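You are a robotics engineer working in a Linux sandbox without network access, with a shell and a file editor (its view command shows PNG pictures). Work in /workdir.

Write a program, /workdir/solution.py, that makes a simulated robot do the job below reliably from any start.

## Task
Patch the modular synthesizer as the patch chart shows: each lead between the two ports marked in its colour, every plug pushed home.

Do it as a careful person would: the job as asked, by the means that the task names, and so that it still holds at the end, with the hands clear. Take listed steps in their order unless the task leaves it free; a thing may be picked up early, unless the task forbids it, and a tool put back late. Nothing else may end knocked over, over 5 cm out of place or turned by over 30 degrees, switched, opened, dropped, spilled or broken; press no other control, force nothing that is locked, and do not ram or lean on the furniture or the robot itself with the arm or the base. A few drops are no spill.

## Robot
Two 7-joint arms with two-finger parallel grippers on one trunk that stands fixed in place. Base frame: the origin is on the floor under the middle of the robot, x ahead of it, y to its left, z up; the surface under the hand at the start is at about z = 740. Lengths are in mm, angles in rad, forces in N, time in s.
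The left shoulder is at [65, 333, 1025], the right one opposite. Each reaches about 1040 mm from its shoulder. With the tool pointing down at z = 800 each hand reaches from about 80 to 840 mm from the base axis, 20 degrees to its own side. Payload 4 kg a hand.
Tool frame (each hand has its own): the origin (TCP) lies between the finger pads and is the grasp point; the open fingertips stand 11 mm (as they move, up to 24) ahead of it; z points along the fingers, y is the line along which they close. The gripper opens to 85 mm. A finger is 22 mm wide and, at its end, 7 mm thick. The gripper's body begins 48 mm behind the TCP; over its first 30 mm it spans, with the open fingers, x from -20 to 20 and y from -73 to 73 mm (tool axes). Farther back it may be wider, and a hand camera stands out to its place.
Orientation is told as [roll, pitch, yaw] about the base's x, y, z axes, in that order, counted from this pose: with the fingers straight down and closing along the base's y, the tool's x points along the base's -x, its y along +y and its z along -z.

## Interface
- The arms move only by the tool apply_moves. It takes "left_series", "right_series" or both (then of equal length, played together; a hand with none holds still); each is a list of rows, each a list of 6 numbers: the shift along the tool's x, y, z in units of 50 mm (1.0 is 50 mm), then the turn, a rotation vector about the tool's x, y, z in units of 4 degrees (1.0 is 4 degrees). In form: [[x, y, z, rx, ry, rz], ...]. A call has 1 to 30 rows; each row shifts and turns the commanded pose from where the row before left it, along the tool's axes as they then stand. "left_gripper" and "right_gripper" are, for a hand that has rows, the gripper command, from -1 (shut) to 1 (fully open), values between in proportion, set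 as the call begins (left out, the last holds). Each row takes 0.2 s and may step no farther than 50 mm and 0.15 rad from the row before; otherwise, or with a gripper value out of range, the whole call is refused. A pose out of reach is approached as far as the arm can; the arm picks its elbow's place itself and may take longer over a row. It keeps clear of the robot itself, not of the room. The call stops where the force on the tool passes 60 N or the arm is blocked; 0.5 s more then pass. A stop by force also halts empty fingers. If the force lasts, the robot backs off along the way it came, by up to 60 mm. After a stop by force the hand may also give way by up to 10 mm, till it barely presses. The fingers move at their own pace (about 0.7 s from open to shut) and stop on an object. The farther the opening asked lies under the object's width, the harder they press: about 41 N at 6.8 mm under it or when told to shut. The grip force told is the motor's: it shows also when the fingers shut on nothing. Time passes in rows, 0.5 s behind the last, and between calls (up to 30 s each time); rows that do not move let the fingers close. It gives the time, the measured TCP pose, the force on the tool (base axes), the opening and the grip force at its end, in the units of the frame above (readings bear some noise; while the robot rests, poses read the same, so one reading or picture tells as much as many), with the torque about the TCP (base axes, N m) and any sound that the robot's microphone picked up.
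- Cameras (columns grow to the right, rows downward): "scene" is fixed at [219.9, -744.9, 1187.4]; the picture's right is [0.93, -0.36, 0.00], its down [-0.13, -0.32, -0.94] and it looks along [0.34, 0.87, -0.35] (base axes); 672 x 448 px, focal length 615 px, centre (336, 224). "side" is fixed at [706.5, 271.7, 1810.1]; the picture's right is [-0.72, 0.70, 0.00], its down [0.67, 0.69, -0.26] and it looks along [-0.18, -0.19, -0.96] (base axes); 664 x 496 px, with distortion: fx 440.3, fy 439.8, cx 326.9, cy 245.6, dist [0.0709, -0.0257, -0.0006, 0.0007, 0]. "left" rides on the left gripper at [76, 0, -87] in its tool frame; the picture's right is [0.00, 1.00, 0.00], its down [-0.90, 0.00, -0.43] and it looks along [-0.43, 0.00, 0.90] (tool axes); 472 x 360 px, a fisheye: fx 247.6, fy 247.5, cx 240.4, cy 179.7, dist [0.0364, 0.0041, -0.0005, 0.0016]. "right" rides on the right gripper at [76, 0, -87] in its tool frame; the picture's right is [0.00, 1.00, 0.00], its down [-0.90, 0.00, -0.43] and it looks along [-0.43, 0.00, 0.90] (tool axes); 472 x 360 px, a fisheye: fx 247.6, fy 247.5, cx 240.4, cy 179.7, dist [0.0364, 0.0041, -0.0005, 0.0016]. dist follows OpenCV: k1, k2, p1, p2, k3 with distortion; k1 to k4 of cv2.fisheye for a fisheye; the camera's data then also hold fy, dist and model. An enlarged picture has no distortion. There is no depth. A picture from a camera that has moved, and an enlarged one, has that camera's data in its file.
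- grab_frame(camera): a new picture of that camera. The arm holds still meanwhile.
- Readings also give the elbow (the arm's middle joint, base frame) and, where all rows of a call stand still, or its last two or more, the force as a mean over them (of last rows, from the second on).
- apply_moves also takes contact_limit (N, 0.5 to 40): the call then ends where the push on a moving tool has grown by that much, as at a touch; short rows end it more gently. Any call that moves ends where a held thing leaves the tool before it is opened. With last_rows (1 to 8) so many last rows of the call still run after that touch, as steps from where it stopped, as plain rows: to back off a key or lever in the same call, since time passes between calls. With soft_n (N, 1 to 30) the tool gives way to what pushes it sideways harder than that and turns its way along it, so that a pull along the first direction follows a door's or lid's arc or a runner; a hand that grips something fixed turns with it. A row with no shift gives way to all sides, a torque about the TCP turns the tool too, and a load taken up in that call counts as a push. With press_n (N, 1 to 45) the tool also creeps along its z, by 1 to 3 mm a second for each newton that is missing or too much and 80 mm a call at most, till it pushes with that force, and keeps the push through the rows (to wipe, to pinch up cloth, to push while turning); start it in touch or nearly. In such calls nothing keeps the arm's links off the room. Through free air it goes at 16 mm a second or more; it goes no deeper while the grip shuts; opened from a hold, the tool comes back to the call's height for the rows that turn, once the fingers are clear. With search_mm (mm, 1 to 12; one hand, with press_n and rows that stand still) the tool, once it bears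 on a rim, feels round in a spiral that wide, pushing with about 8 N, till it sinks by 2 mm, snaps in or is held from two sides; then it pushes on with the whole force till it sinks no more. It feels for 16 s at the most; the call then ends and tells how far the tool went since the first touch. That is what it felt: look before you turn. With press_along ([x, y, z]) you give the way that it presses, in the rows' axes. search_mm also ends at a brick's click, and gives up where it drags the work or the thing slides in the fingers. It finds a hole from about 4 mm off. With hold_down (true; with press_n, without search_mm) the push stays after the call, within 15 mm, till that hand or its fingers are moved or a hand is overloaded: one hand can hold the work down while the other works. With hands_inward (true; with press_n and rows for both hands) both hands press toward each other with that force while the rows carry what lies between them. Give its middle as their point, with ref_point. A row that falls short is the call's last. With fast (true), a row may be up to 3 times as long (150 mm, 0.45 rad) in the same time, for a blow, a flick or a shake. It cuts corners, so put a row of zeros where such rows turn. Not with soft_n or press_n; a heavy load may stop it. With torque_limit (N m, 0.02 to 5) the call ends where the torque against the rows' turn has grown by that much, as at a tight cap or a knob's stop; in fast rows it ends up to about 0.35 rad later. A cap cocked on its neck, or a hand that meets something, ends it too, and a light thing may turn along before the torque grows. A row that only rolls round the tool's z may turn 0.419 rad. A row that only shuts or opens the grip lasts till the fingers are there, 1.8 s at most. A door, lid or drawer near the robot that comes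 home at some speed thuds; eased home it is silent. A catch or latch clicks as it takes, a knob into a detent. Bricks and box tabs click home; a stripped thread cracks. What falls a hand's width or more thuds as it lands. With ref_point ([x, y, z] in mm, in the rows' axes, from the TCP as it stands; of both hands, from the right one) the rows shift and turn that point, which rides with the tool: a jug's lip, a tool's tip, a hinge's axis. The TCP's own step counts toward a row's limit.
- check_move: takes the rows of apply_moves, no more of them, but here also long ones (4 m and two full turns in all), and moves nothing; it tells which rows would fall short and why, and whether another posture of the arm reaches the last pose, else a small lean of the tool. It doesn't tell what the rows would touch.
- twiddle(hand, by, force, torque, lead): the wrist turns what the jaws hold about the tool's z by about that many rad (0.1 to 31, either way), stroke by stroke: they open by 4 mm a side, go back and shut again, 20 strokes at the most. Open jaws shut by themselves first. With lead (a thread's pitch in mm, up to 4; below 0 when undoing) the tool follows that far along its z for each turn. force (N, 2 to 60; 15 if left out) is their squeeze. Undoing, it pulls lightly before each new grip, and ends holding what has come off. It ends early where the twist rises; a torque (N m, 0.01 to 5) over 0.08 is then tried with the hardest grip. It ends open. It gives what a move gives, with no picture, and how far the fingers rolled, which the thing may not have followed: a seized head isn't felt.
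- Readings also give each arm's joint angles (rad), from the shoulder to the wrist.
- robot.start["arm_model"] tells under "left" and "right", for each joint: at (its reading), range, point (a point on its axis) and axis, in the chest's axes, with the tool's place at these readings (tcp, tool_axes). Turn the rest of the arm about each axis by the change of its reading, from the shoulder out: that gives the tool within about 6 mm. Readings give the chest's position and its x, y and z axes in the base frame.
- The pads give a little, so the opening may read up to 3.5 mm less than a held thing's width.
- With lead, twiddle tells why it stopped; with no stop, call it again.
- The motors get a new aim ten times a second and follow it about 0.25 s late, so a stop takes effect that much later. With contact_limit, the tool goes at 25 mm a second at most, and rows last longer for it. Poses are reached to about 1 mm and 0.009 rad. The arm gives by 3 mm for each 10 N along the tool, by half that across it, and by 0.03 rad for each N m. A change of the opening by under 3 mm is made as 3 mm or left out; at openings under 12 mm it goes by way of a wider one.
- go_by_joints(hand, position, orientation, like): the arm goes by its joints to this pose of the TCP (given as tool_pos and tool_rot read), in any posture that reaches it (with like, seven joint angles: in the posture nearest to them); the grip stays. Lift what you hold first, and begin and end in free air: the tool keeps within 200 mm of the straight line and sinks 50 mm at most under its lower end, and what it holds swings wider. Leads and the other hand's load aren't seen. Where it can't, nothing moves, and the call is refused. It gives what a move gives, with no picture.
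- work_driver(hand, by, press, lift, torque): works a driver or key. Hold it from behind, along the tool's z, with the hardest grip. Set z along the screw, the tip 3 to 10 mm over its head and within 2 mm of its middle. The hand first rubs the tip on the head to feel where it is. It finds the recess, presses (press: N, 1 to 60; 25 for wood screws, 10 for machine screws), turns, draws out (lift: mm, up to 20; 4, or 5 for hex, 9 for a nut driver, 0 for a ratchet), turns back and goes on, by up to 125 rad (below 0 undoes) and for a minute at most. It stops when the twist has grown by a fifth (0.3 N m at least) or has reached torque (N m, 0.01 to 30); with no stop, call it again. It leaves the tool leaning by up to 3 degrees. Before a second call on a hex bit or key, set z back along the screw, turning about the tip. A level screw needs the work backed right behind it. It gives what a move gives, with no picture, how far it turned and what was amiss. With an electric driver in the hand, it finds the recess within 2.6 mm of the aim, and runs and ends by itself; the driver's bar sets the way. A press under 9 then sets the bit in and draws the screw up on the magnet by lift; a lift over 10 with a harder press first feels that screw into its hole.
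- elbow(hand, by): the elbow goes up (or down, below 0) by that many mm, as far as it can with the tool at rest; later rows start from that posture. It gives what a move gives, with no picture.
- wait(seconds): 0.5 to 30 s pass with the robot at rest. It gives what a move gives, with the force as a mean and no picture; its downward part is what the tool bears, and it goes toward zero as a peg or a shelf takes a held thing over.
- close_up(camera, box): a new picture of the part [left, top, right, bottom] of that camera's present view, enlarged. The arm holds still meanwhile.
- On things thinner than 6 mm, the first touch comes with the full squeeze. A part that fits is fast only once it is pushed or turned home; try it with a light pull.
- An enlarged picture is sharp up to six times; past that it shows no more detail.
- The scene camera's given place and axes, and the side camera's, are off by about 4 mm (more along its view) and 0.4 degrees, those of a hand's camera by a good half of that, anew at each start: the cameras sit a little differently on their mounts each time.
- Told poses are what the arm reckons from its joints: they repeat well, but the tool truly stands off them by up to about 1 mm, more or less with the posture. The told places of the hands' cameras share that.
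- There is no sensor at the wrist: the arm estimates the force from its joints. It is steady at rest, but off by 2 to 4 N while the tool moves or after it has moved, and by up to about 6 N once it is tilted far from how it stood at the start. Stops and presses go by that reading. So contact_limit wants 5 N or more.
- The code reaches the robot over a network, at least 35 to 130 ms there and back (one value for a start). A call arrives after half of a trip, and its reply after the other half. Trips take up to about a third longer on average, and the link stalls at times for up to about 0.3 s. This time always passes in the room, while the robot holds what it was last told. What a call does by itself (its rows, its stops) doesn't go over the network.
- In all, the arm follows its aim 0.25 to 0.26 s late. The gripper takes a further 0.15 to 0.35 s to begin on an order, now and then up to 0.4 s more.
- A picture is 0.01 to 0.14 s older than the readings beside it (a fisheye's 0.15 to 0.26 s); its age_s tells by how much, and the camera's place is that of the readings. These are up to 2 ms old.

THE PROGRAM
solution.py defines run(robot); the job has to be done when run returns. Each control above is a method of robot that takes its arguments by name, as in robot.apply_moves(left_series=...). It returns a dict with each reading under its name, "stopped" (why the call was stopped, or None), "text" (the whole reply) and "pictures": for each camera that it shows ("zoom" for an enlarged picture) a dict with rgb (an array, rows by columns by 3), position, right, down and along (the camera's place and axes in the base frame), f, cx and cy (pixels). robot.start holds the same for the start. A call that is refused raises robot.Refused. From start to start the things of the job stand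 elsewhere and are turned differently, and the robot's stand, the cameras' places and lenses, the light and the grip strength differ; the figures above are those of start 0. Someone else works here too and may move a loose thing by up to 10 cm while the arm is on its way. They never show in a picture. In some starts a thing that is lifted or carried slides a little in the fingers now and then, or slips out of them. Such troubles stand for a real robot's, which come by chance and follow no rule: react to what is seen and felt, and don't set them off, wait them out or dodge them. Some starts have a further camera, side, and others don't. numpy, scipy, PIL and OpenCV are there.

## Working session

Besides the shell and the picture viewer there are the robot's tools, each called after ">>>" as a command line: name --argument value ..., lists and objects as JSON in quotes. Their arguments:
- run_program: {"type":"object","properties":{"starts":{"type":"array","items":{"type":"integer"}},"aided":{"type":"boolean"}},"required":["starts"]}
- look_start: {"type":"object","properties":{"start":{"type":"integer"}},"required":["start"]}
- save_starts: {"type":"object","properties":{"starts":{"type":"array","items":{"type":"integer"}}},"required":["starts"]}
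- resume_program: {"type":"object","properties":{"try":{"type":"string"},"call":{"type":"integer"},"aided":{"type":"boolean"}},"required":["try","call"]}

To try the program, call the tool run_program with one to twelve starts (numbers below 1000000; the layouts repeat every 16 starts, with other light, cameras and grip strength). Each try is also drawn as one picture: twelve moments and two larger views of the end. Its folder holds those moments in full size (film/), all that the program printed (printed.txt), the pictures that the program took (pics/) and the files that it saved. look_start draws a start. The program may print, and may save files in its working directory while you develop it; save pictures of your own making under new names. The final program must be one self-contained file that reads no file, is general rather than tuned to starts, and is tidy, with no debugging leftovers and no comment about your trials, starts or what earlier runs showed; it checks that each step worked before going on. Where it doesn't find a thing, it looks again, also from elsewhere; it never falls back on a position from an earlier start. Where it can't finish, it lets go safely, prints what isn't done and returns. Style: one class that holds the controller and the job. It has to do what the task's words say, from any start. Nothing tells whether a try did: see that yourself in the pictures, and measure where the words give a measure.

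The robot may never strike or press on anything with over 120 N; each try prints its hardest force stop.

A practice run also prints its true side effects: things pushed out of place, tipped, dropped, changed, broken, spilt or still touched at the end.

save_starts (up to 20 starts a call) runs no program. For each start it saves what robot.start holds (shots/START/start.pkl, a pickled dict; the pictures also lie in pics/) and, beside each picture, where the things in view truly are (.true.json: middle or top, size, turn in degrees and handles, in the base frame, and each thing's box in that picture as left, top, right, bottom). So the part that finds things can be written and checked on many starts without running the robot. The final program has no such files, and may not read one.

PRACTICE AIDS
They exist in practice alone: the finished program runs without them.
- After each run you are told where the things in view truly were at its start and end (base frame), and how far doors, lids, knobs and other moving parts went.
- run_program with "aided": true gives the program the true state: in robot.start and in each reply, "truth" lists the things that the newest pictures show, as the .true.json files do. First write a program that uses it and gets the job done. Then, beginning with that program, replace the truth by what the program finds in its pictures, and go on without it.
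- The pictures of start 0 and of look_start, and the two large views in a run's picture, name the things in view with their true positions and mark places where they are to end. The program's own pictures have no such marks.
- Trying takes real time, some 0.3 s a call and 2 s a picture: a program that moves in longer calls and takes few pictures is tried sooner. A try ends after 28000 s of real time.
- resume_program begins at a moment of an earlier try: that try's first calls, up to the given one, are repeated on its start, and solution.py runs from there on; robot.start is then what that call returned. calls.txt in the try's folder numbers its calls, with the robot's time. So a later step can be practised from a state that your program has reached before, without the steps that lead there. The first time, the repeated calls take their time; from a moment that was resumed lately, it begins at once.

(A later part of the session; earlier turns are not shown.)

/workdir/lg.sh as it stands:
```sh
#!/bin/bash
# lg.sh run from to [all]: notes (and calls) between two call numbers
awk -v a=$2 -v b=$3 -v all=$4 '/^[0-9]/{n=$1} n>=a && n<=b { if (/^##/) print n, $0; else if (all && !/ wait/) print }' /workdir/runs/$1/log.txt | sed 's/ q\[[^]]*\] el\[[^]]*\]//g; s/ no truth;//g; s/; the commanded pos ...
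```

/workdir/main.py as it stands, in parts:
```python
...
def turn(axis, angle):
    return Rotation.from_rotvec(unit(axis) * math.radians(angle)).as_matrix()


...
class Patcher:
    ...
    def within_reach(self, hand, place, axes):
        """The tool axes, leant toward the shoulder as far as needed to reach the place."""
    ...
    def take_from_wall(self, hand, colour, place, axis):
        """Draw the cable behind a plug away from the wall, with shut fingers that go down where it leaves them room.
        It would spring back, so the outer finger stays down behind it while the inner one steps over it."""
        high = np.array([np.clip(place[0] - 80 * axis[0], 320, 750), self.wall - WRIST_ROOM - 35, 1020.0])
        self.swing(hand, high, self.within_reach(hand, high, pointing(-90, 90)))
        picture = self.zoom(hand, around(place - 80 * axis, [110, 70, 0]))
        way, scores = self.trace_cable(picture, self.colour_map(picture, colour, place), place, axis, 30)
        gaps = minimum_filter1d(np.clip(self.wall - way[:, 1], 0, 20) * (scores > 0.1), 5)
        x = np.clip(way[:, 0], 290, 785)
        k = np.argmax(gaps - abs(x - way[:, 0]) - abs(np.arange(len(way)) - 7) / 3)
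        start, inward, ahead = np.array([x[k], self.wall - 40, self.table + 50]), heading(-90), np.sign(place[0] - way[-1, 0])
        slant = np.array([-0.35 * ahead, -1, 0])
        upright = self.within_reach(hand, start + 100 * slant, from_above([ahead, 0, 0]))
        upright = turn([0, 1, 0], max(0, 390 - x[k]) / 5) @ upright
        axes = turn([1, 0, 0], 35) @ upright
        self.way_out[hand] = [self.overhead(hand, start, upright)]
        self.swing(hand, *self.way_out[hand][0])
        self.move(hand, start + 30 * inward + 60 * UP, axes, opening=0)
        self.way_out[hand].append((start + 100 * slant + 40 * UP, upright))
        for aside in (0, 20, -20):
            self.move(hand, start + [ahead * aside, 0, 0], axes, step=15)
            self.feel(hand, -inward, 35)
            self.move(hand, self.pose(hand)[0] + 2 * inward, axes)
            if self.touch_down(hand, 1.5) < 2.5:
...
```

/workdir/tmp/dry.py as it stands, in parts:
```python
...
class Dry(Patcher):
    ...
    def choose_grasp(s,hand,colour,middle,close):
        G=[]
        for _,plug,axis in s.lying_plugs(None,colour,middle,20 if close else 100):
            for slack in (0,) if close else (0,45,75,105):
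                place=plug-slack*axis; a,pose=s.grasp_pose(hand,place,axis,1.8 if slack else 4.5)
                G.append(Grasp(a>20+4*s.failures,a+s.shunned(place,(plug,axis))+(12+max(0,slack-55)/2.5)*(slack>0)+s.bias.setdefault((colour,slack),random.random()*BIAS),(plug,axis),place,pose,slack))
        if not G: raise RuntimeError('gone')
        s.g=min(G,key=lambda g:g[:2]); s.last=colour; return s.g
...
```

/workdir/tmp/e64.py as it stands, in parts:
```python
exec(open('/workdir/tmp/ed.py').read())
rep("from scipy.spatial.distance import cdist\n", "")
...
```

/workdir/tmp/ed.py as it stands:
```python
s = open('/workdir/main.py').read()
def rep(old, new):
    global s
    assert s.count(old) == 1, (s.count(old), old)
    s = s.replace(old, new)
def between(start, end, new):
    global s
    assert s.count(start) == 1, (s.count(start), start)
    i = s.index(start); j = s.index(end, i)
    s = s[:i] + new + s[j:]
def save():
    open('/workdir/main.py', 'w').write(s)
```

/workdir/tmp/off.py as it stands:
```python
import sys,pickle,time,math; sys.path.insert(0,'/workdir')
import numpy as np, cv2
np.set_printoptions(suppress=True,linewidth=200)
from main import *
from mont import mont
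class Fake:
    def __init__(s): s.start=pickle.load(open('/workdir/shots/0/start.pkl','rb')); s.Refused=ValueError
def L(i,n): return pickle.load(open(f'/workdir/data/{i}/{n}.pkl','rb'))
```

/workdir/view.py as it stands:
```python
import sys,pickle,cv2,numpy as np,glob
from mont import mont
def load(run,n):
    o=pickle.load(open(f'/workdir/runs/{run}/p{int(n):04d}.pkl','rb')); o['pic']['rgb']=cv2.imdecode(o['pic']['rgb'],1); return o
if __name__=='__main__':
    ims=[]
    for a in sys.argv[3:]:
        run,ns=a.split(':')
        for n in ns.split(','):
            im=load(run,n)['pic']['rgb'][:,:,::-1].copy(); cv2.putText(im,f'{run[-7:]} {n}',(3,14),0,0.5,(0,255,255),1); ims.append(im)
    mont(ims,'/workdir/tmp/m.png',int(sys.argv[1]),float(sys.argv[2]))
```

```bash
cd /workdir && cat > tmp/e65.py <<'EOF'
exec(open('/workdir/tmp/ed.py').read())
rep("x = np.clip(way[:, 0], 290, 785)", "x = np.clip(way[:, 0], 290, 800)")
rep("        axes = turn([1, 0, 0], 35) @ upright\n", "        axes = self.within_reach(hand, start, turn([1, 0, 0], 35) @ upright)\n")
save()
EOF
python3 tmp/e65.py; sed -i 's/s.shunned(place,(plug,axis))/s.shunned(place)/' tmp/dry.py; python3 view.py 2 1.3 062_start10022:566 062_start10030:558; ./lg.sh 062_start10022 545 570 | cut -c1-260 | tail -32
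```

```text
546 lying black 100 0.58 [613.2 468.6 745.1] 0.50 [639.4 469.6 745.1]
546 grasp c86.5 NO behind 0.0 [613.2 468.6] lean[ 23. -18.]
558 touch -2.0
568 TROUBLE the black lead by the wall was missed
568 STEP black {-, -}
```

View /workdir/tmp/m.png

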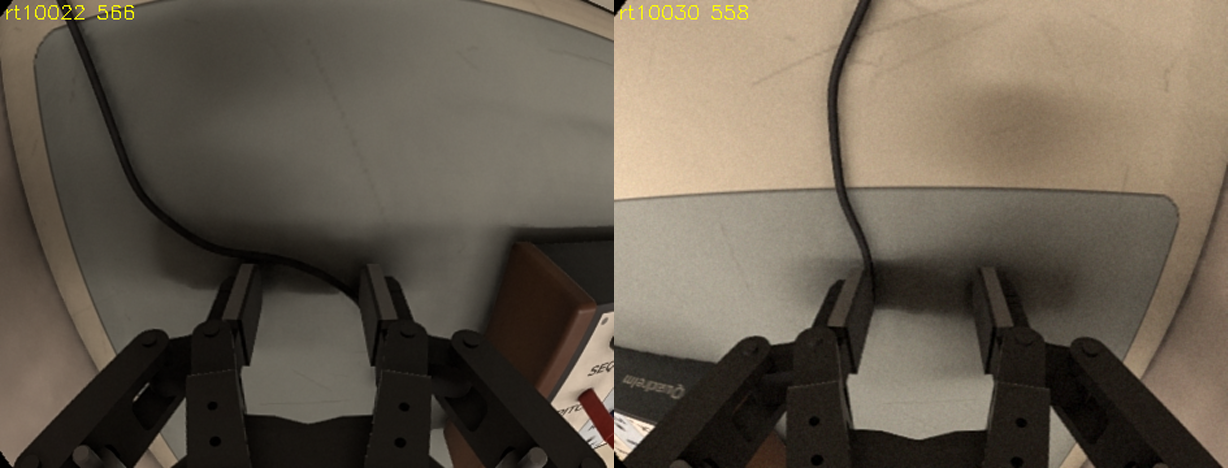

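```bash
cd /workdir && python3 -m py_compile main.py && (cd tmp && timeout 200 python3 dry.py 0.003 0 4 2>&1 | tail -8); cp main.py solution.py && cp main.py tmp/main_063.py && python3 -m pyflakes solution.py 2>/dev/null
```

```text
('leftrows', 'play<let_dangle') [(10, 4), (10, 0)]
('limit j4', 'swing<glide<line_up<plug_in') [(-3, 0)]
('limit j6', 'swing<glide<take_dangling') [(9, 4), (4, 0)]
('plugs', 'swing<glide<line_up<plug_in') [(13, 4), (13, 0)]
('plugs', 'swing<glide<park<take_dangling') [(1, 0)]
('plugs', 'swing<glide<plug_in') [(13, 4), (13, 0)]
('tether', 'swing<glide<take_dangling') [(308, 0), (306, 4)]
('wall', 'swing<glide<park<take_dangling') [(-8, 0)]
```

>>> run_program --starts '[12004,12005,12006,12007,12008,12009,12010,12011,12012,12013,12014,12015]'

```text
start 12004: the program ran to its end; ended at 3265 s after 1504 calls; force stops 0; side effects: none; picture: runs/063_start12004/film.png
truly, at the start (base frame, mm): red lead middle [403.0, 320.0, 742.0]; red plug middle [429.0, 228.0, 744.0], turned 64.0 degrees; red plug middle [464.0, 247.0, 744.0], turned 172.0 degrees; yellow lead middle [516.0, -164.0, 742.0]; yellow plug middle [442.0, -103.0, 744.0], turned -167.0 degrees; yellow plug middle [473.0, -78.0, 744.0], turned 74.0 degrees; blue lead middle [583.0, 441.0, 742.0]; blue plug middle [557.0, 350.0, 744.0], turned 26.0 degrees; blue plug middle [597.0, 350.0, 744.0], turned 163.0 degrees; green lead middle [560.0, -77.0, 745.0]; green plug middle [495.0, -10.0, 744.0], turned -151.0 degrees; green plug middle [528.0, 13.0, 744.0], turned -146.0 degrees; orange lead middle [662.0, 439.0, 742.0]; orange plug middle [635.0, 349.0, 744.0], turned 15.0 degrees; orange plug middle [675.0, 346.0, 744.0], turned 156.0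 degrees; purple lead middle [590.0, -212.0, 742.0]
truly, at the end (base frame, mm): red lead middle [722.0, 188.0, 875.0]; red plug middle [687.0, 210.0, 801.0], turned -156.0 degrees; red plug middle [686.0, 162.0, 801.0], turned 167.0 degrees; yellow lead middle [705.0, 170.0, 871.0]; yellow plug middle [686.0, 114.0, 801.0], turned -25.0 degrees; yellow plug middle [654.0, 211.0, 801.0], turned 10.0 degrees; blue lead middle [705.0, 113.0, 868.0]; blue plug middle [653.0, 163.0, 801.0], turned 180.0 degrees; blue plug middle [685.0, 66.0, 801.0], turned 175.0 degrees; green lead middle [675.0, 55.0, 882.0]; green plug middle [652.0, 115.0, 801.0], turned -43.0 degrees; green plug middle [651.0, 19.0, 801.0], turned 131.0 degrees; orange lead middle [682.0, 71.0, 842.0]; orange plug middle [619.0, 67.0, 801.0], turned -55.0 degrees; orange plug middle [684.0, 18.0, 801.0], turned -155.0 degrees; purple lead middle [466.0, -359.0, 743.0]
Trouble: the fingers came down on something beside the purple lead.
Trouble: the purple lead is no longer where it was.
Trouble: the purple lead was not found on the table.
Trouble: the purple lead was not found on the table.
Trouble: the green lead is no longer where it was.
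Trouble: the green lead was not found on the table.
Trouble: the green lead was not found on the table.
Trouble: the purple plug did not go home.
Trouble: the purple plug did not go home.
Trouble: the purple plug did not go home.
Trouble: the purple plug did not go home.
Trouble: the purple plug did not go home.
Trouble: the purple plug did not go home.
Trouble: the purple plug did not go home.
Trouble: the purple plug did not go home.
Trouble: the purple plug did not go home.
Trouble: the purple plug did not go home.
Trouble: the purple plug did not go home.
Trouble: the purple plug did not go home.
Trouble: the purple plug did not go home.
Trouble: the purple plug did not go home.
Trouble: the purple plug did not go home.
Trouble: the purple plug did not go home.
Trouble: the purple plug did not go home.
Trouble: the purple plug did not go home.
Trouble: the purple plug did not go home.
Trouble: the purple plug did not go home.
Trouble: the purple plug did not go home.
Trouble: the purple plug did not go home.
Trouble: the purple plug did not go home.
Trouble: the purple plug did not go home.
Trouble: the purple plug did not go home.
Trouble: the purple plug did not go home.
Trouble: the purple plug did not go home.
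Trouble: the purple plug did not go home.
Not done, these leads are not patched: purple.

start 12005: the program ran to its end; ended at 1198 s after 649 calls; force stops 0; side effects: none; picture: runs/063_start12005/film.png
truly, at the start (base frame, mm): red lead middle [503.0, 412.0, 742.0]; red plug middle [487.0, 318.0, 744.0], turned 39.0 degrees; red plug middle [527.0, 320.0, 744.0], turned 147.0 degrees; yellow lead middle [419.0, -100.0, 742.0]; yellow plug middle [423.0, -5.0, 744.0], turned 141.0 degrees; yellow plug middle [461.0, -14.0, 744.0], turned 12.0 degrees; blue lead middle [442.0, 294.0, 742.0]; blue plug middle [457.0, 200.0, 744.0], turned 57.0 degrees; blue plug middle [494.0, 214.0, 744.0], turned 164.0 degrees; green lead middle [598.0, -230.0, 742.0]; green plug middle [605.0, -135.0, 744.0], turned 139.0 degrees; green plug middle [644.0, -146.0, 744.0], turned 10.0 degrees; orange lead middle [660.0, 406.0, 742.0]; orange plug middle [639.0, 313.0, 744.0], turned 36.0 degrees; orange plug middle [679.0, 312.0, 744.0], turned 143.0 degrees; purple lead middle [696.0, -264.0, 742.0]
truly, at the end (base frame, mm): red lead middle [669.0, 199.0, 881.0]; red plug middle [642.0, 166.0, 801.0], turned -143.0 degrees; red plug middle [639.0, 214.0, 801.0], turned 136.0 degrees; yellow lead middle [657.0, 173.0, 876.0]; yellow plug middle [646.0, 118.0, 801.0], turned -24.0 degrees; yellow plug middle [606.0, 211.0, 800.0], turned 18.0 degrees; blue lead middle [660.0, 129.0, 876.0]; blue plug middle [610.0, 163.0, 801.0], turned -137.0 degrees; blue plug middle [649.0, 70.0, 801.0], turned 174.0 degrees; green lead middle [643.0, 71.0, 881.0]; green plug middle [620.0, 20.0, 800.0], turned -67.0 degrees; green plug middle [613.0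, 115.0, 801.0], turned 85.0 degrees; orange lead middle [647.0, 69.0, 869.0]; orange plug middle [584.0, 65.0, 801.0], turned -148.0 degrees; orange plug middle [653.0, 22.0, 800.0], turned -162.0 degrees; purple lead middle [659.0, 32.0, 837.0]
All leads are patched.

start 12006: the program ran to its end; ended at 1185 s after 632 calls; force stops 0; side effects: none; picture: runs/063_start12006/film.png
truly, at the start (base frame, mm): red lead middle [518.0, 298.0, 742.0]; red plug middle [501.0, 204.0, 744.0], turned 38.0 degrees; red plug middle [541.0, 205.0, 744.0], turned 146.0 degrees; yellow lead middle [555.0, -198.0, 742.0]; yellow plug middle [561.0, -102.0, 744.0], turned 142.0 degrees; yellow plug middle [600.0, -113.0, 744.0], turned 16.0 degrees; blue lead middle [646.0, 425.0, 742.0]; blue plug middle [614.0, 334.0, 744.0], turned 29.0 degrees; blue plug middle [654.0, 329.0, 744.0], turned 137.0 degrees; green lead middle [527.0, -108.0, 742.0]; green plug middle [520.0, -12.0, 744.0], turned 154.0 degrees; green plug middle [560.0, -17.0, 744.0], turned 27.0 degrees; orange lead middle [755.0, 304.0, 742.0]; orange plug middle [776.0, 226.0, 744.0], turned 25.0 degrees; orange plug middle [816.0, 229.0, 744.0], turned 159.0 degrees; purple lead middle [814.0, -223.0, 742.0]
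truly, at the end (base frame, mm): red lead middle [722.0, 205.0, 857.0]; red plug middle [681.0, 224.0, 800.0], turned -153.0 degrees; red plug middle [682.0, 176.0, 801.0], turned 171.0 degrees; yellow lead middle [689.0, 180.0, 884.0]; yellow plug middle [648.0, 224.0, 801.0], turned -30.0 degrees; yellow plug middle [683.0, 128.0, 801.0], turned 51.0 degrees; blue lead middle [691.0, 135.0, 883.0]; blue plug middle [649.0, 176.0, 801.0], turned -140.0 degrees; blue plug middle [684.0, 80.0, 801.0], turned 170.0 degrees; green lead middle [685.0, 79.0, 873.0]; green plug middle [652.0, 32.0, 801.0], turned -26.0 degrees; green plug middle [650.0, 128.0, 801.0], turned 37.0 degrees; orange lead middle [632.0, 57.0, 828.0]; orange plug middle [685.0, 32.0, 801.0], turned -128.0 degrees; orange plug middle [618.0, 79.0, 801.0], turned -113.0 degrees; purple lead middle [693.0, 41.0, 832.0]
Trouble: the black lead is no longer where it was.
All leads are patched.

start 12007: the program ran to its end; ended at 1206 s after 626 calls; force stops 0; side effects: none; picture: runs/063_start12007/film.png
truly, at the start (base frame, mm): red lead middle [398.0, 342.0, 742.0]; red plug middle [403.0, 247.0, 744.0], turned 51.0 degrees; red plug middle [441.0, 257.0, 744.0], turned 158.0 degrees; yellow lead middle [551.0, -253.0, 742.0]; yellow plug middle [516.0, -163.0, 744.0], turned 164.0 degrees; yellow plug middle [556.0, -157.0, 744.0], turned 35.0 degrees; blue lead middle [543.0, 416.0, 742.0]; blue plug middle [552.0, 321.0, 744.0], turned 54.0 degrees; blue plug middle [591.0, 333.0, 744.0], turned 162.0 degrees; green lead middle [613.0, -218.0, 742.0]; green plug middle [604.0, -122.0, 744.0], turned 148.0 degrees; green plug middle [644.0, -127.0, 744.0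], turned 20.0 degrees; orange lead middle [661.0, 412.0, 742.0]; orange plug middle [651.0, 317.0, 744.0], turned 42.0 degrees; orange plug middle [691.0, 322.0, 744.0], turned 150.0 degrees; purple lead middle [693.0, -224.0, 742.0]
truly, at the end (base frame, mm): red lead middle [649.0, 193.0, 882.0]; red plug middle [618.0, 167.0, 801.0], turned -156.0 degrees; red plug middle [624.0, 215.0, 801.0], turned 121.0 degrees; yellow lead middle [626.0, 170.0, 883.0]; yellow plug middle [591.0, 219.0, 801.0], turned -35.0 degrees; yellow plug middle [612.0, 119.0, 801.0], turned 39.0 degrees; blue lead middle [622.0, 123.0, 882.0]; blue plug middle [585.0, 171.0, 800.0], turned -148.0 degrees; blue plug middle [606.0, 72.0, 801.0], turned 162.0 degrees; green lead middle [606.0, 75.0, 876.0]; green plug middle [567.0, 28.0, 801.0], turned -29.0 degrees; green plug middle [579.0, 123.0, 800.0], turned 3.0 degrees; orange lead middle [601.0, 69.0, 874.0]; orange plug middle [541.0, 80.0, 800.0], turned -158.0 degrees; orange plug middle [600.0, 24.0, 801.0], turned -173.0 degrees; purple lead middle [607.0, 30.0, 832.0]
All leads are patched.

start 12008: the program ran to its end; ended at 1162 s after 614 calls; force stops 0; side effects: none; picture: runs/063_start12008/film.png
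truly, at the start (base frame, mm): red lead middle [475.0, 307.0, 742.0]; red plug middle [418.0, 230.0, 744.0], turned 12.0 degrees; red plug middle [454.0, 214.0, 744.0], turned 120.0 degrees; yellow lead middle [385.0, -105.0, 742.0]; yellow plug middle [412.0, -13.0, 744.0], turned 126.0 degrees; yellow plug middle [447.0, -32.0, 744.0], turned -2.0 degrees; blue lead middle [602.0, 396.0, 742.0]; blue plug middle [567.0, 307.0, 744.0], turned 26.0 degrees; blue plug middle [606.0, 300.0, 744.0], turned 134.0 degrees; green lead middle [629.0, -241.0, 742.0]; green plug middle [613.0, -146.0, 744.0], turned 153.0 degrees; green plug middle [653.0, -148.0, 744.0], turned 24.0 degrees; orange lead middle [684.0, 386.0, 742.0]; orange plug middle [642.0, 300.0, 744.0], turned 23.0 degrees; orange plug middle [681.0, 291.0, 744.0], turned 130.0 degrees; purple lead middle [699.0, -216.0, 742.0]
truly, at the end (base frame, mm): red lead middle [646.0, 181.0, 873.0]; red plug middle [608.0, 204.0, 801.0], turned -151.0 degrees; red plug middle [610.0, 156.0, 801.0], turned 169.0 degrees; yellow lead middle [627.0, 163.0, 874.0]; yellow plug middle [612.0, 108.0, 800.0], turned -21.0 degrees; yellow plug middle [575.0, 203.0, 801.0], turned 15.0 degrees; blue lead middle [629.0, 117.0, 874.0]; blue plug middle [577.0, 155.0, 801.0], turned -139.0 degrees; blue plug middle [614.0, 60.0, 801.0], turned 170.0 degrees; green lead middle [613.0, 62.0, 878.0]; green plug middle [584.0, 11.0, 800.0], turned -22.0 degrees; green plug middle [579.0, 107.0, 801.0], turned 17.0 degrees; orange lead middle [612.0, 60.0, 867.0]; orange plug middle [549.0, 57.0, 801.0], turned -151.0 degrees; orange plug middle [617.0, 12.0, 800.0], turned -163.0 degrees; purple lead middle [624.0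, 20.0, 832.0]
All leads are patched.

start 12009: the program ran to its end; ended at 1170 s after 624 calls; force stops 0; side effects: none; picture: runs/063_start12009/film.png
truly, at the start (base frame, mm): red lead middle [543.0, 526.0, 742.0]; red plug middle [540.0, 430.0, 744.0], turned 46.0 degrees; red plug middle [579.0, 437.0, 744.0], turned 154.0 degrees; yellow lead middle [605.0, -54.0, 745.0]; yellow plug middle [543.0, 18.0, 744.0], turned 34.0 degrees; yellow plug middle [578.0, 37.0, 744.0], turned 32.0 degrees; blue lead middle [491.0, 377.0, 742.0]; blue plug middle [515.0, 284.0, 744.0], turned 62.0 degrees; blue plug middle [550.0, 301.0, 744.0], turned 170.0 degrees; green lead middle [635.0, -158.0, 742.0]; green plug middle [654.0, -64.0, 744.0], turned 121.0 degrees; green plug middle [691.0, -80.0, 744.0], turned -2.0 degrees; orange lead middle [698.0, 501.0, 742.0]; orange plug middle [688.0, 406.0, 744.0], turned 27.0 degrees; orange plug middle [728.0, 410.0, 744.0], turned 162.0 degrees; purple lead middle [797.0, -117.0, 742.0]
truly, at the end (base frame, mm): red lead middle [752.0, 283.0, 875.0]; red plug middle [717.0, 305.0, 801.0], turned -150.0 degrees; red plug middle [718.0, 257.0, 801.0], turned 167.0 degrees; yellow lead middle [734.0, 264.0, 873.0]; yellow plug middle [719.0, 209.0, 800.0], turned -21.0 degrees; yellow plug middle [684.0, 304.0, 800.0], turned -7.0 degrees; blue lead middle [728.0, 215.0, 881.0]; blue plug middle [720.0, 161.0, 801.0], turned -147.0 degrees; blue plug middle [685.0, 256.0, 801.0], turned 143.0 degrees; green lead middle [716.0, 163.0, 880.0]; green plug middle [688.0, 112.0, 800.0], turned -25.0 degrees; green plug middle [686.0, 208.0, 801.0], turned 10.0 degrees; orange lead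 middle [717.0, 159.0, 870.0]; orange plug middle [654.0, 159.0, 801.0], turned -151.0 degrees; orange plug middle [721.0, 113.0, 800.0], turned -165.0 degrees; purple lead middle [727.0, 119.0, 832.0]
All leads are patched.

start 12010: the program ran to its end; ended at 1182 s after 628 calls; force stops 0; side effects: none; picture: runs/063_start12010/film.png
truly, at the start (base frame, mm): red lead middle [577.0, 380.0, 742.0]; red plug middle [505.0, 318.0, 744.0], turned -2.0 degrees; red plug middle [537.0, 294.0, 744.0], turned 114.0 degrees; yellow lead middle [553.0, -147.0, 742.0]; yellow plug middle [529.0, -55.0, 744.0], turned 157.0 degrees; yellow plug middle [569.0, -53.0, 744.0], turned 29.0 degrees; blue lead middle [625.0, 406.0, 744.0]; blue plug middle [606.0, 312.0, 745.0], turned -18.0 degrees; blue plug middle [645.0, 313.0, 744.0], turned 1.0 degrees; green lead middle [681.0, -230.0, 742.0]; green plug middle [654.0, -138.0, 744.0], turned 134.0 degrees; green plug middle [694.0, -136.0, 744.0], turned 61.0 degrees; orange lead middle [740.0, 405.0, 742.0]; orange plug middle [700.0, 318.0, 744.0], turned 5.0 degrees; orange plug middle [739.0, 309.0, 744.0], turned 134.0 degrees; purple lead middle [716.0, -255.0, 744.0]
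truly, at the end (base frame, mm): red lead middle [743.0, 202.0, 881.0]; red plug middle [720.0, 167.0, 801.0], turned -144.0 degrees; red plug middle [712.0, 214.0, 801.0], turned 138.0 degrees; yellow lead middle [728.0, 172.0, 883.0]; yellow plug middle [679.0, 208.0, 801.0], turned -21.0 degrees; yellow plug middle [729.0, 119.0, 801.0], turned 61.0 degrees; blue lead middle [737.0, 128.0, 882.0]; blue plug middle [688.0, 161.0, 801.0], turned -131.0 degrees; blue plug middle [737.0, 72.0, 801.0], turned 180.0 degrees; green lead middle [732.0, 74.0, 881.0]; green plug middle [713.0, 19.0, 801.0], turned -16.0 degrees; green plug middle [696.0, 114.0, 800.0], turned 20.0 degrees; orange lead middle [734.0, 69.0, 872.0]; orange plug middle [672.0, 61.0, 801.0], turned -148.0 degrees; orange plug middle [745.0, 25.0, 801.0], turned -154.0 degrees; purple lead middle [753.0, 36.0, 832.0]
All leads are patched.

start 12011: the program ran to its end; ended at 1202 s after 620 calls; force stops 0; side effects: none; picture: runs/063_start12011/film.png
truly, at the start (base frame, mm): red lead middle [414.0, 377.0, 742.0]; red plug middle [398.0, 283.0, 744.0], turned 39.0 degrees; red plug middle [438.0, 285.0, 744.0], turned 146.0 degrees; yellow lead middle [551.0, -215.0, 742.0]; yellow plug middle [515.0, -126.0, 744.0], turned 165.0 degrees; yellow plug middle [554.0, -119.0, 744.0], turned 36.0 degrees; blue lead middle [578.0, 428.0, 742.0]; blue plug middle [553.0, 335.0, 744.0], turned 34.0 degrees; blue plug middle [593.0, 333.0, 744.0], turned 141.0 degrees; green lead middle [634.0, -214.0, 742.0]; green plug middle [605.0, -123.0, 744.0], turned 161.0 degrees; green plug middle [645.0, -119.0, 744.0], turned 32.0 degrees; orange lead middle [659.0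, 439.0, 742.0]; orange plug middle [631.0, 348.0, 744.0], turned 23.0 degrees; orange plug middle [671.0, 346.0, 744.0], turned 158.0 degrees; purple lead middle [744.0, -195.0, 742.0]
truly, at the end (base frame, mm): red lead middle [638.0, 199.0, 871.0]; red plug middle [598.0, 221.0, 801.0], turned -150.0 degrees; red plug middle [603.0, 173.0, 801.0], turned 174.0 degrees; yellow lead middle [619.0, 181.0, 874.0]; yellow plug middle [608.0, 126.0, 801.0], turned -27.0 degrees; yellow plug middle [566.0, 218.0, 801.0], turned 26.0 degrees; blue lead middle [623.0, 135.0, 875.0]; blue plug middle [570.0, 170.0, 801.0], turned -140.0 degrees; blue plug middle [613.0, 78.0, 801.0], turned 176.0 degrees; green lead middle [614.0, 79.0, 874.0]; green plug middle [585.0, 27.0, 801.0], turned -15.0 degrees; green plug middle [575.0, 122.0, 801.0], turned 20.0 degrees; orange lead middle [613.0, 71.0, 870.0]; orange plug middle [547.0, 71.0, 801.0], turned -172.0 degrees; orange plug middle [618.0, 30.0, 801.0], turned -160.0 degrees; purple lead middle [624.0, 35.0, 833.0]
All leads are patched.

start 12012: the program ran to its end; ended at 1286 s after 689 calls; force stops 0; side effects: none; picture: runs/063_start12012/film.png
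truly, at the start (base frame, mm): red lead middle [467.0, 415.0, 742.0]; red plug middle [452.0, 321.0, 744.0], turned 39.0 degrees; red plug middle [492.0, 323.0, 744.0], turned 147.0 degrees; yellow lead middle [527.0, -167.0, 742.0]; yellow plug middle [542.0, -72.0, 744.0], turned 134.0 degrees; yellow plug middle [579.0, -87.0, 744.0], turned 6.0 degrees; blue lead middle [611.0, 434.0, 742.0]; blue plug middle [572.0, 347.0, 744.0], turned 24.0 degrees; blue plug middle [611.0, 339.0, 744.0], turned 132.0 degrees; green lead middle [700.0, -182.0, 742.0]; green plug middle [655.0, -98.0, 744.0], turned 171.0 degrees; green plug middle [693.0, -87.0, 744.0], turned 43.0 degrees; orange lead middle [710.0, 466.0, 743.0]; orange plug middle [681.0, 374.0, 744.0], turned 174.0 degrees; orange plug middle [720.0, 372.0, 744.0], turned 173.0 degrees; purple lead middle [780.0, -167.0, 742.0]
truly, at the end (base frame, mm): red lead middle [693.0, 230.0, 876.0]; red plug middle [659.0, 252.0, 801.0], turned -152.0 degrees; red plug middle [658.0, 204.0, 801.0], turned 167.0 degrees; yellow lead middle [674.0, 210.0, 875.0]; yellow plug middle [657.0, 156.0, 801.0], turned -23.0 degrees; yellow plug middle [626.0, 252.0, 800.0], turned 10.0 degrees; blue lead middle [668.0, 161.0, 880.0]; blue plug middle [656.0, 108.0, 801.0], turned -149.0 degrees; blue plug middle [625.0, 204.0, 801.0], turned 141.0 degrees; green lead middle [653.0, 110.0, 880.0]; green plug middle [622.0, 60.0, 801.0], turned -23.0 degrees; green plug middle [624.0, 156.0, 800.0], turned 10.0 degrees; orange lead middle [653.0, 106.0, 870.0]; orange plug middle [590.0, 109.0, 801.0], turned -162.0 degrees; orange plug middle [655.0, 60.0, 801.0], turned -151.0 degrees; purple lead middle [662.0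, 66.0, 832.0]
Trouble: the black lead is no longer where it was.
All leads are patched.

start 12013: the program ran to its end; ended at 1163 s after 620 calls; force stops 0; side effects: none; picture: runs/063_start12013/film.png
truly, at the start (base frame, mm): red lead middle [479.0, 356.0, 742.0]; red plug middle [476.0, 260.0, 744.0], turned 47.0 degrees; red plug middle [516.0, 268.0, 744.0], turned 154.0 degrees; yellow lead middle [551.0, -147.0, 742.0]; yellow plug middle [576.0, -55.0, 744.0], turned 128.0 degrees; yellow plug middle [612.0, -73.0, 744.0], turned -1.0 degrees; blue lead middle [653.0, 469.0, 742.0]; blue plug middle [617.0, 380.0, 744.0], turned 8.0 degrees; blue plug middle [657.0, 374.0, 744.0], turned 144.0 degrees; green lead middle [680.0, -196.0, 742.0]; green plug middle [661.0, -102.0, 744.0], turned 154.0 degrees; green plug middle [701.0, -103.0, 744.0], turned 26.0 degrees; orange lead middle [715.0, 496.0, 743.0]; orange plug middle [690.0, 408.0, 744.0], turned 14.0 degrees; orange plug middle [729.0, 404.0, 744.0], turned 147.0 degrees; purple lead middle [740.0, -177.0, 742.0]
truly, at the end (base frame, mm): red lead middle [742.0, 247.0, 876.0]; red plug middle [705.0, 265.0, 801.0], turned -146.0 degrees; red plug middle [711.0, 217.0, 801.0], turned 176.0 degrees; yellow lead middle [726.0, 226.0, 874.0]; yellow plug middle [717.0, 169.0, 800.0], turned -21.0 degrees; yellow plug middle [672.0, 260.0, 801.0], turned 19.0 degrees; blue lead middle [732.0, 180.0, 875.0]; blue plug middle [678.0, 213.0, 801.0], turned -138.0 degrees; blue plug middle [723.0, 122.0, 800.0], turned 178.0 degrees; green lead middle [722.0, 123.0, 877.0]; green plug middle [696.0, 70.0, 801.0], turned -19.0 degrees; green plug middle [684.0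, 165.0, 801.0], turned 20.0 degrees; orange lead middle [720.0, 119.0, 868.0]; orange plug middle [658.0, 113.0, 801.0], turned -156.0 degrees; orange plug middle [729.0, 74.0, 801.0], turned -145.0 degrees; purple lead middle [736.0, 84.0, 831.0]
All leads are patched.

start 12014: the program ran to its end; ended at 1157 s after 612 calls; force stops 0; side effects: none; picture: runs/063_start12014/film.png
truly, at the start (base frame, mm): red lead middle [495.0, 397.0, 742.0]; red plug middle [491.0, 301.0, 744.0], turned 45.0 degrees; red plug middle [530.0, 308.0, 744.0], turned 153.0 degrees; yellow lead middle [458.0, -169.0, 742.0]; yellow plug middle [446.0, -74.0, 744.0], turned 150.0 degrees; yellow plug middle [486.0, -78.0, 744.0], turned 21.0 degrees; blue lead middle [450.0, 327.0, 742.0]; blue plug middle [433.0, 233.0, 744.0], turned 38.0 degrees; blue plug middle [473.0, 234.0, 744.0], turned 146.0 degrees; green lead middle [624.0, -216.0, 742.0]; green plug middle [596.0, -124.0, 744.0], turned 132.0 degrees; green plug middle [636.0, -121.0, 744.0], turned 25.0 degrees; orange lead middle [657.0, 408.0, 743.0]; orange plug middle [621.0, 319.0, 744.0], turned 166.0 degrees; orange plug middle [660.0, 314.0, 745.0], turned -173.0 degrees; purple lead middle [675.0, -231.0, 744.0]
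truly, at the end (base frame, mm): red lead middle [684.0, 197.0, 880.0]; red plug middle [657.0, 164.0, 801.0], turned -145.0 degrees; red plug middle [654.0, 212.0, 801.0], turned 133.0 degrees; yellow lead middle [664.0, 169.0, 883.0]; yellow plug middle [621.0, 210.0, 801.0], turned -28.0 degrees; yellow plug middle [660.0, 116.0, 801.0], turned 55.0 degrees; blue lead middle [669.0, 123.0, 882.0]; blue plug middle [624.0, 162.0, 801.0], turned -138.0 degrees; blue plug middle [663.0, 68.0, 801.0], turned 173.0 degrees; green lead middle [659.0, 71.0, 880.0]; green plug middle [633.0, 18.0, 800.0], turned -20.0 degrees; green plug middle [627.0, 114.0, 801.0], turned 13.0 degrees; orange lead middle [660.0, 65.0, 872.0]; orange plug middle [597.0, 64.0, 801.0], turned -151.0 degrees; orange plug middle [666.0, 20.0, 801.0], turned -156.0 degrees; purple lead middle [672.0, 28.0, 832.0]
All leads are patched.

start 12015: the program ran to its end; ended at 1291 s after 677 calls; force stops 0; side effects: none; picture: runs/063_start12015/film.png
truly, at the start (base frame, mm): red lead middle [515.0, 419.0, 742.0]; red plug middle [480.0, 330.0, 744.0], turned 27.0 degrees; red plug middle [520.0, 323.0, 744.0], turned 135.0 degrees; yellow lead middle [527.0, -241.0, 742.0]; yellow plug middle [503.0, -149.0, 744.0], turned 158.0 degrees; yellow plug middle [543.0, -147.0, 744.0], turned 29.0 degrees; blue lead middle [590.0, 436.0, 742.0]; blue plug middle [575.0, 342.0, 744.0], turned 27.0 degrees; blue plug middle [615.0, 344.0, 744.0], turned 148.0 degrees; green lead middle [633.0, -235.0, 742.0]; green plug middle [594.0, -148.0, 744.0], turned 167.0 degrees; green plug middle [633.0, -140.0, 744.0], turned 38.0 degrees; orange lead middle [669.0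, 443.0, 742.0]; orange plug middle [655.0, 353.0, 744.0], turned 15.0 degrees; orange plug middle [695.0, 352.0, 744.0], turned 140.0 degrees; purple lead middle [694.0, -251.0, 742.0]
truly, at the end (base frame, mm): red lead middle [632.0, 200.0, 883.0]; red plug middle [609.0, 167.0, 801.0], turned -138.0 degrees; red plug middle [602.0, 214.0, 801.0], turned 137.0 degrees; yellow lead middle [619.0, 173.0, 881.0]; yellow plug middle [569.0, 209.0, 801.0], turned -23.0 degrees; yellow plug middle [617.0, 119.0, 801.0], turned 53.0 degrees; blue lead middle [627.0, 128.0, 880.0]; blue plug middle [577.0, 161.0, 801.0], turned -134.0 degrees; blue plug middle [624.0, 72.0, 801.0], turned -174.0 degrees; green lead middle [620.0, 73.0, 880.0]; green plug middle [599.0, 19.0, 801.0], turned -14.0 degrees; green plug middle [584.0, 114.0, 801.0], turned 20.0 degrees; orange lead middle [619.0, 73.0, 868.0]; orange plug middle [559.0, 62.0, 801.0], turned -144.0 degrees; orange plug middle [632.0, 24.0, 801.0], turned -140.0 degrees; purple lead middle [637.0, 33.0, 831.0]
All leads are patched.
```

```bash
cd /workdir && cmp main.py solution.py && ls runs/063_start12004 runs/063_start12005 runs/063_start12005/film && ls runs/063_start12005/pics | tail -12 && ls runs/063_start12004/pics | wc -l && python3 -c "
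from PIL import Image
import glob
for f in sorted(glob.glob('runs/063_start12005/film/*'))[-3:]+['runs/063_start12005/film.png']:
    try: print(f, Image.open(f).size)
    except Exception as e: print(f, e)
"
```

```text
runs/063_start12004:
calls.txt
film
film.png
pics
printed.txt
solution.py

runs/063_start12005:
calls.txt
film
film.png
pics
printed.txt
solution.py

runs/063_start12005/film:
00_0s.png
01_50s.png
02_92s.png
03_141s.png
04_204s.png
05_289s.png
06_409s.png
07_569s.png
08_784s.png
09_918s.png
10_1074s.png
11_1198s.png
677_zoom.json
677_zoom.png
686_zoom.json
686_zoom.png
692_zoom.json
692_zoom.png
695_zoom.json
695_zoom.png
700_zoom.json
700_zoom.png
702_zoom.json
702_zoom.png
616
runs/063_start12005/film/09_918s.png (640, 400)
runs/063_start12005/film/10_1074s.png (640, 400)
runs/063_start12005/film/11_1198s.png (640, 400)
runs/063_start12005/film.png (1280, 1000)
```

View /workdir/runs/063_start12004/film.png

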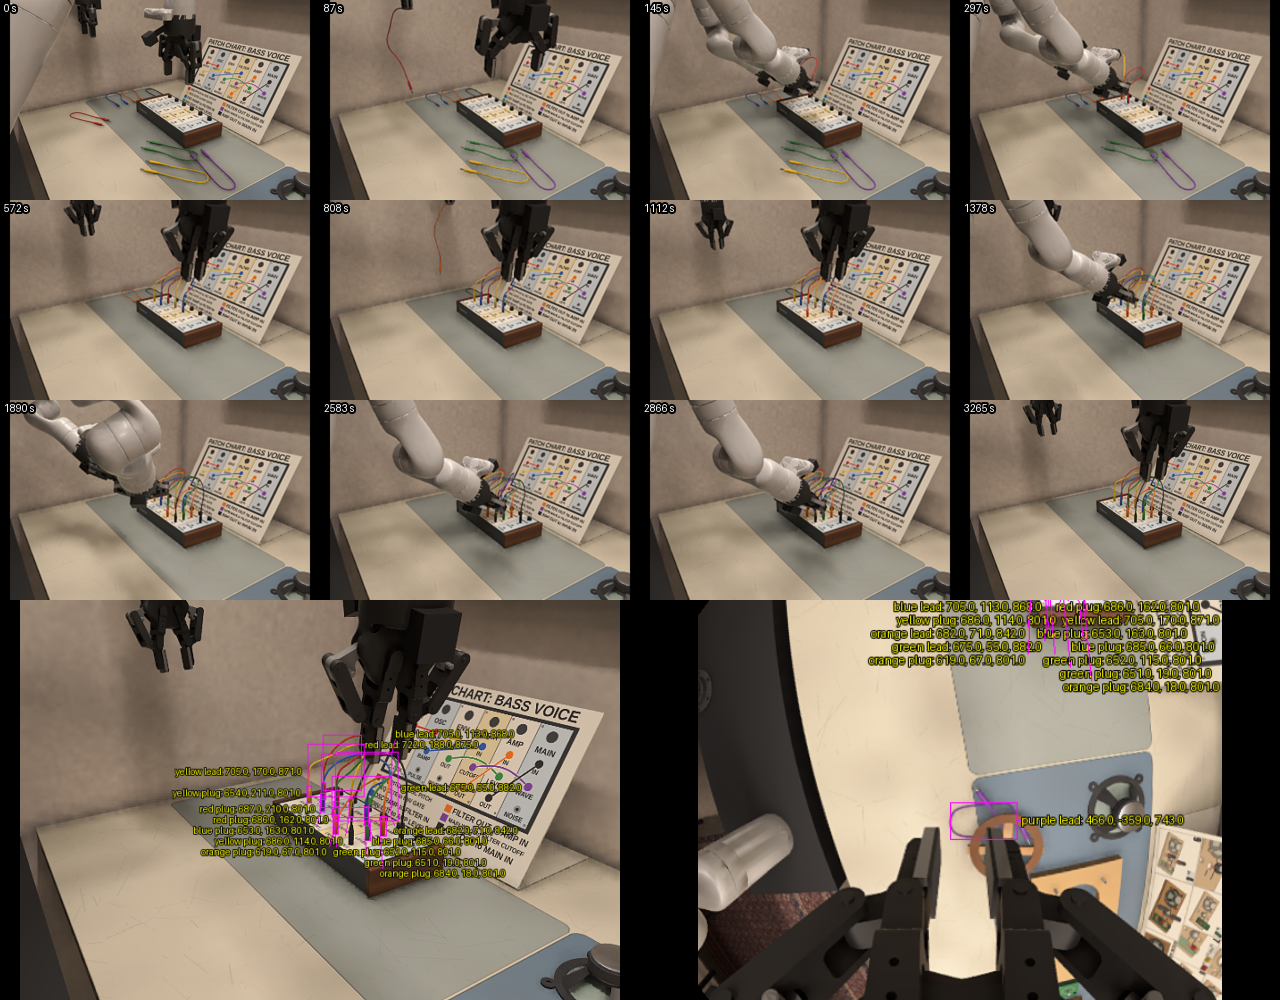

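```bash
cd /workdir && cat runs/063_start12005/pics/700_zoom.json; echo; tail -16 runs/063_start12005/calls.txt | cut -c1-160; cat > tmp/ends.py <<'EOF'
import glob, cv2, numpy as np, re
def last(run, n):
    fs = sorted(glob.glob(f'/workdir/runs/{run}/pics/*_zoom.png'), key=lambda f: int(re.search(r'(\d+)_zoom', f).group(1)))
    return fs[-n:]
for name, starts in (('a', range(12005, 12011)), ('b', range(12011, 12016))):
    tiles = []
    for s in starts:
        fs = last(f'063_start{s}', 4)
        row = []
        for f in fs[:2]:
            im = cv2.imread(f)
            k = min(480 / im.shape[1], 330 / im.shape[0])
            im = cv2.resize(im, None, fx=k, fy=k, interpolation=cv2.INTER_AREA)
            t = np.zeros((330, 480, 3), np.uint8); t[:im.shape[0], :im.shape[1]] = im
            cv2.putText(t, f'{s} {f.split("/")[-1]}', (3, 14), 0, 0.5, (0, 255, 255), 1)
            row.append(t)
        tiles.append(np.hstack(row))
    while len(tiles) % 2: tiles.append(np.zeros_like(tiles[0]))
    cv2.imwrite(f'/workdir/tmp/ends_{name}.png', np.vstack([np.hstack(tiles[i:i + 2]) for i in range(0, len(tiles), 2)]))
EOF
python3 tmp/ends.py
```

```text
{"position": [484.5, 200.7, 1075.1], "right": [-0.6714, -0.741, 0.0016], "down": [-0.7107, 0.6434, -0.2847], "along": [0.2099, -0.1923, -0.9587], "f": 382.8, "cx": 283.0, "cy": 360.2, "age_s": 0.25}
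634 1168.6 s go_by_joints
635 1170.8 s go_by_joints
636 1172.8 s go_by_joints
637 1172.9 s close_up
638 1175.9 s go_by_joints
639 1177.3 s go_by_joints
640 1177.4 s close_up
641 1179.9 s go_by_joints
642 1183.4 s go_by_joints
643 1185.2 s go_by_joints
644 1187.9 s go_by_joints
645 1187.9 s close_up
646 1190.5 s go_by_joints
647 1190.5 s close_up
648 1194.1 s go_by_joints
649 1198.4 s go_by_joints
```

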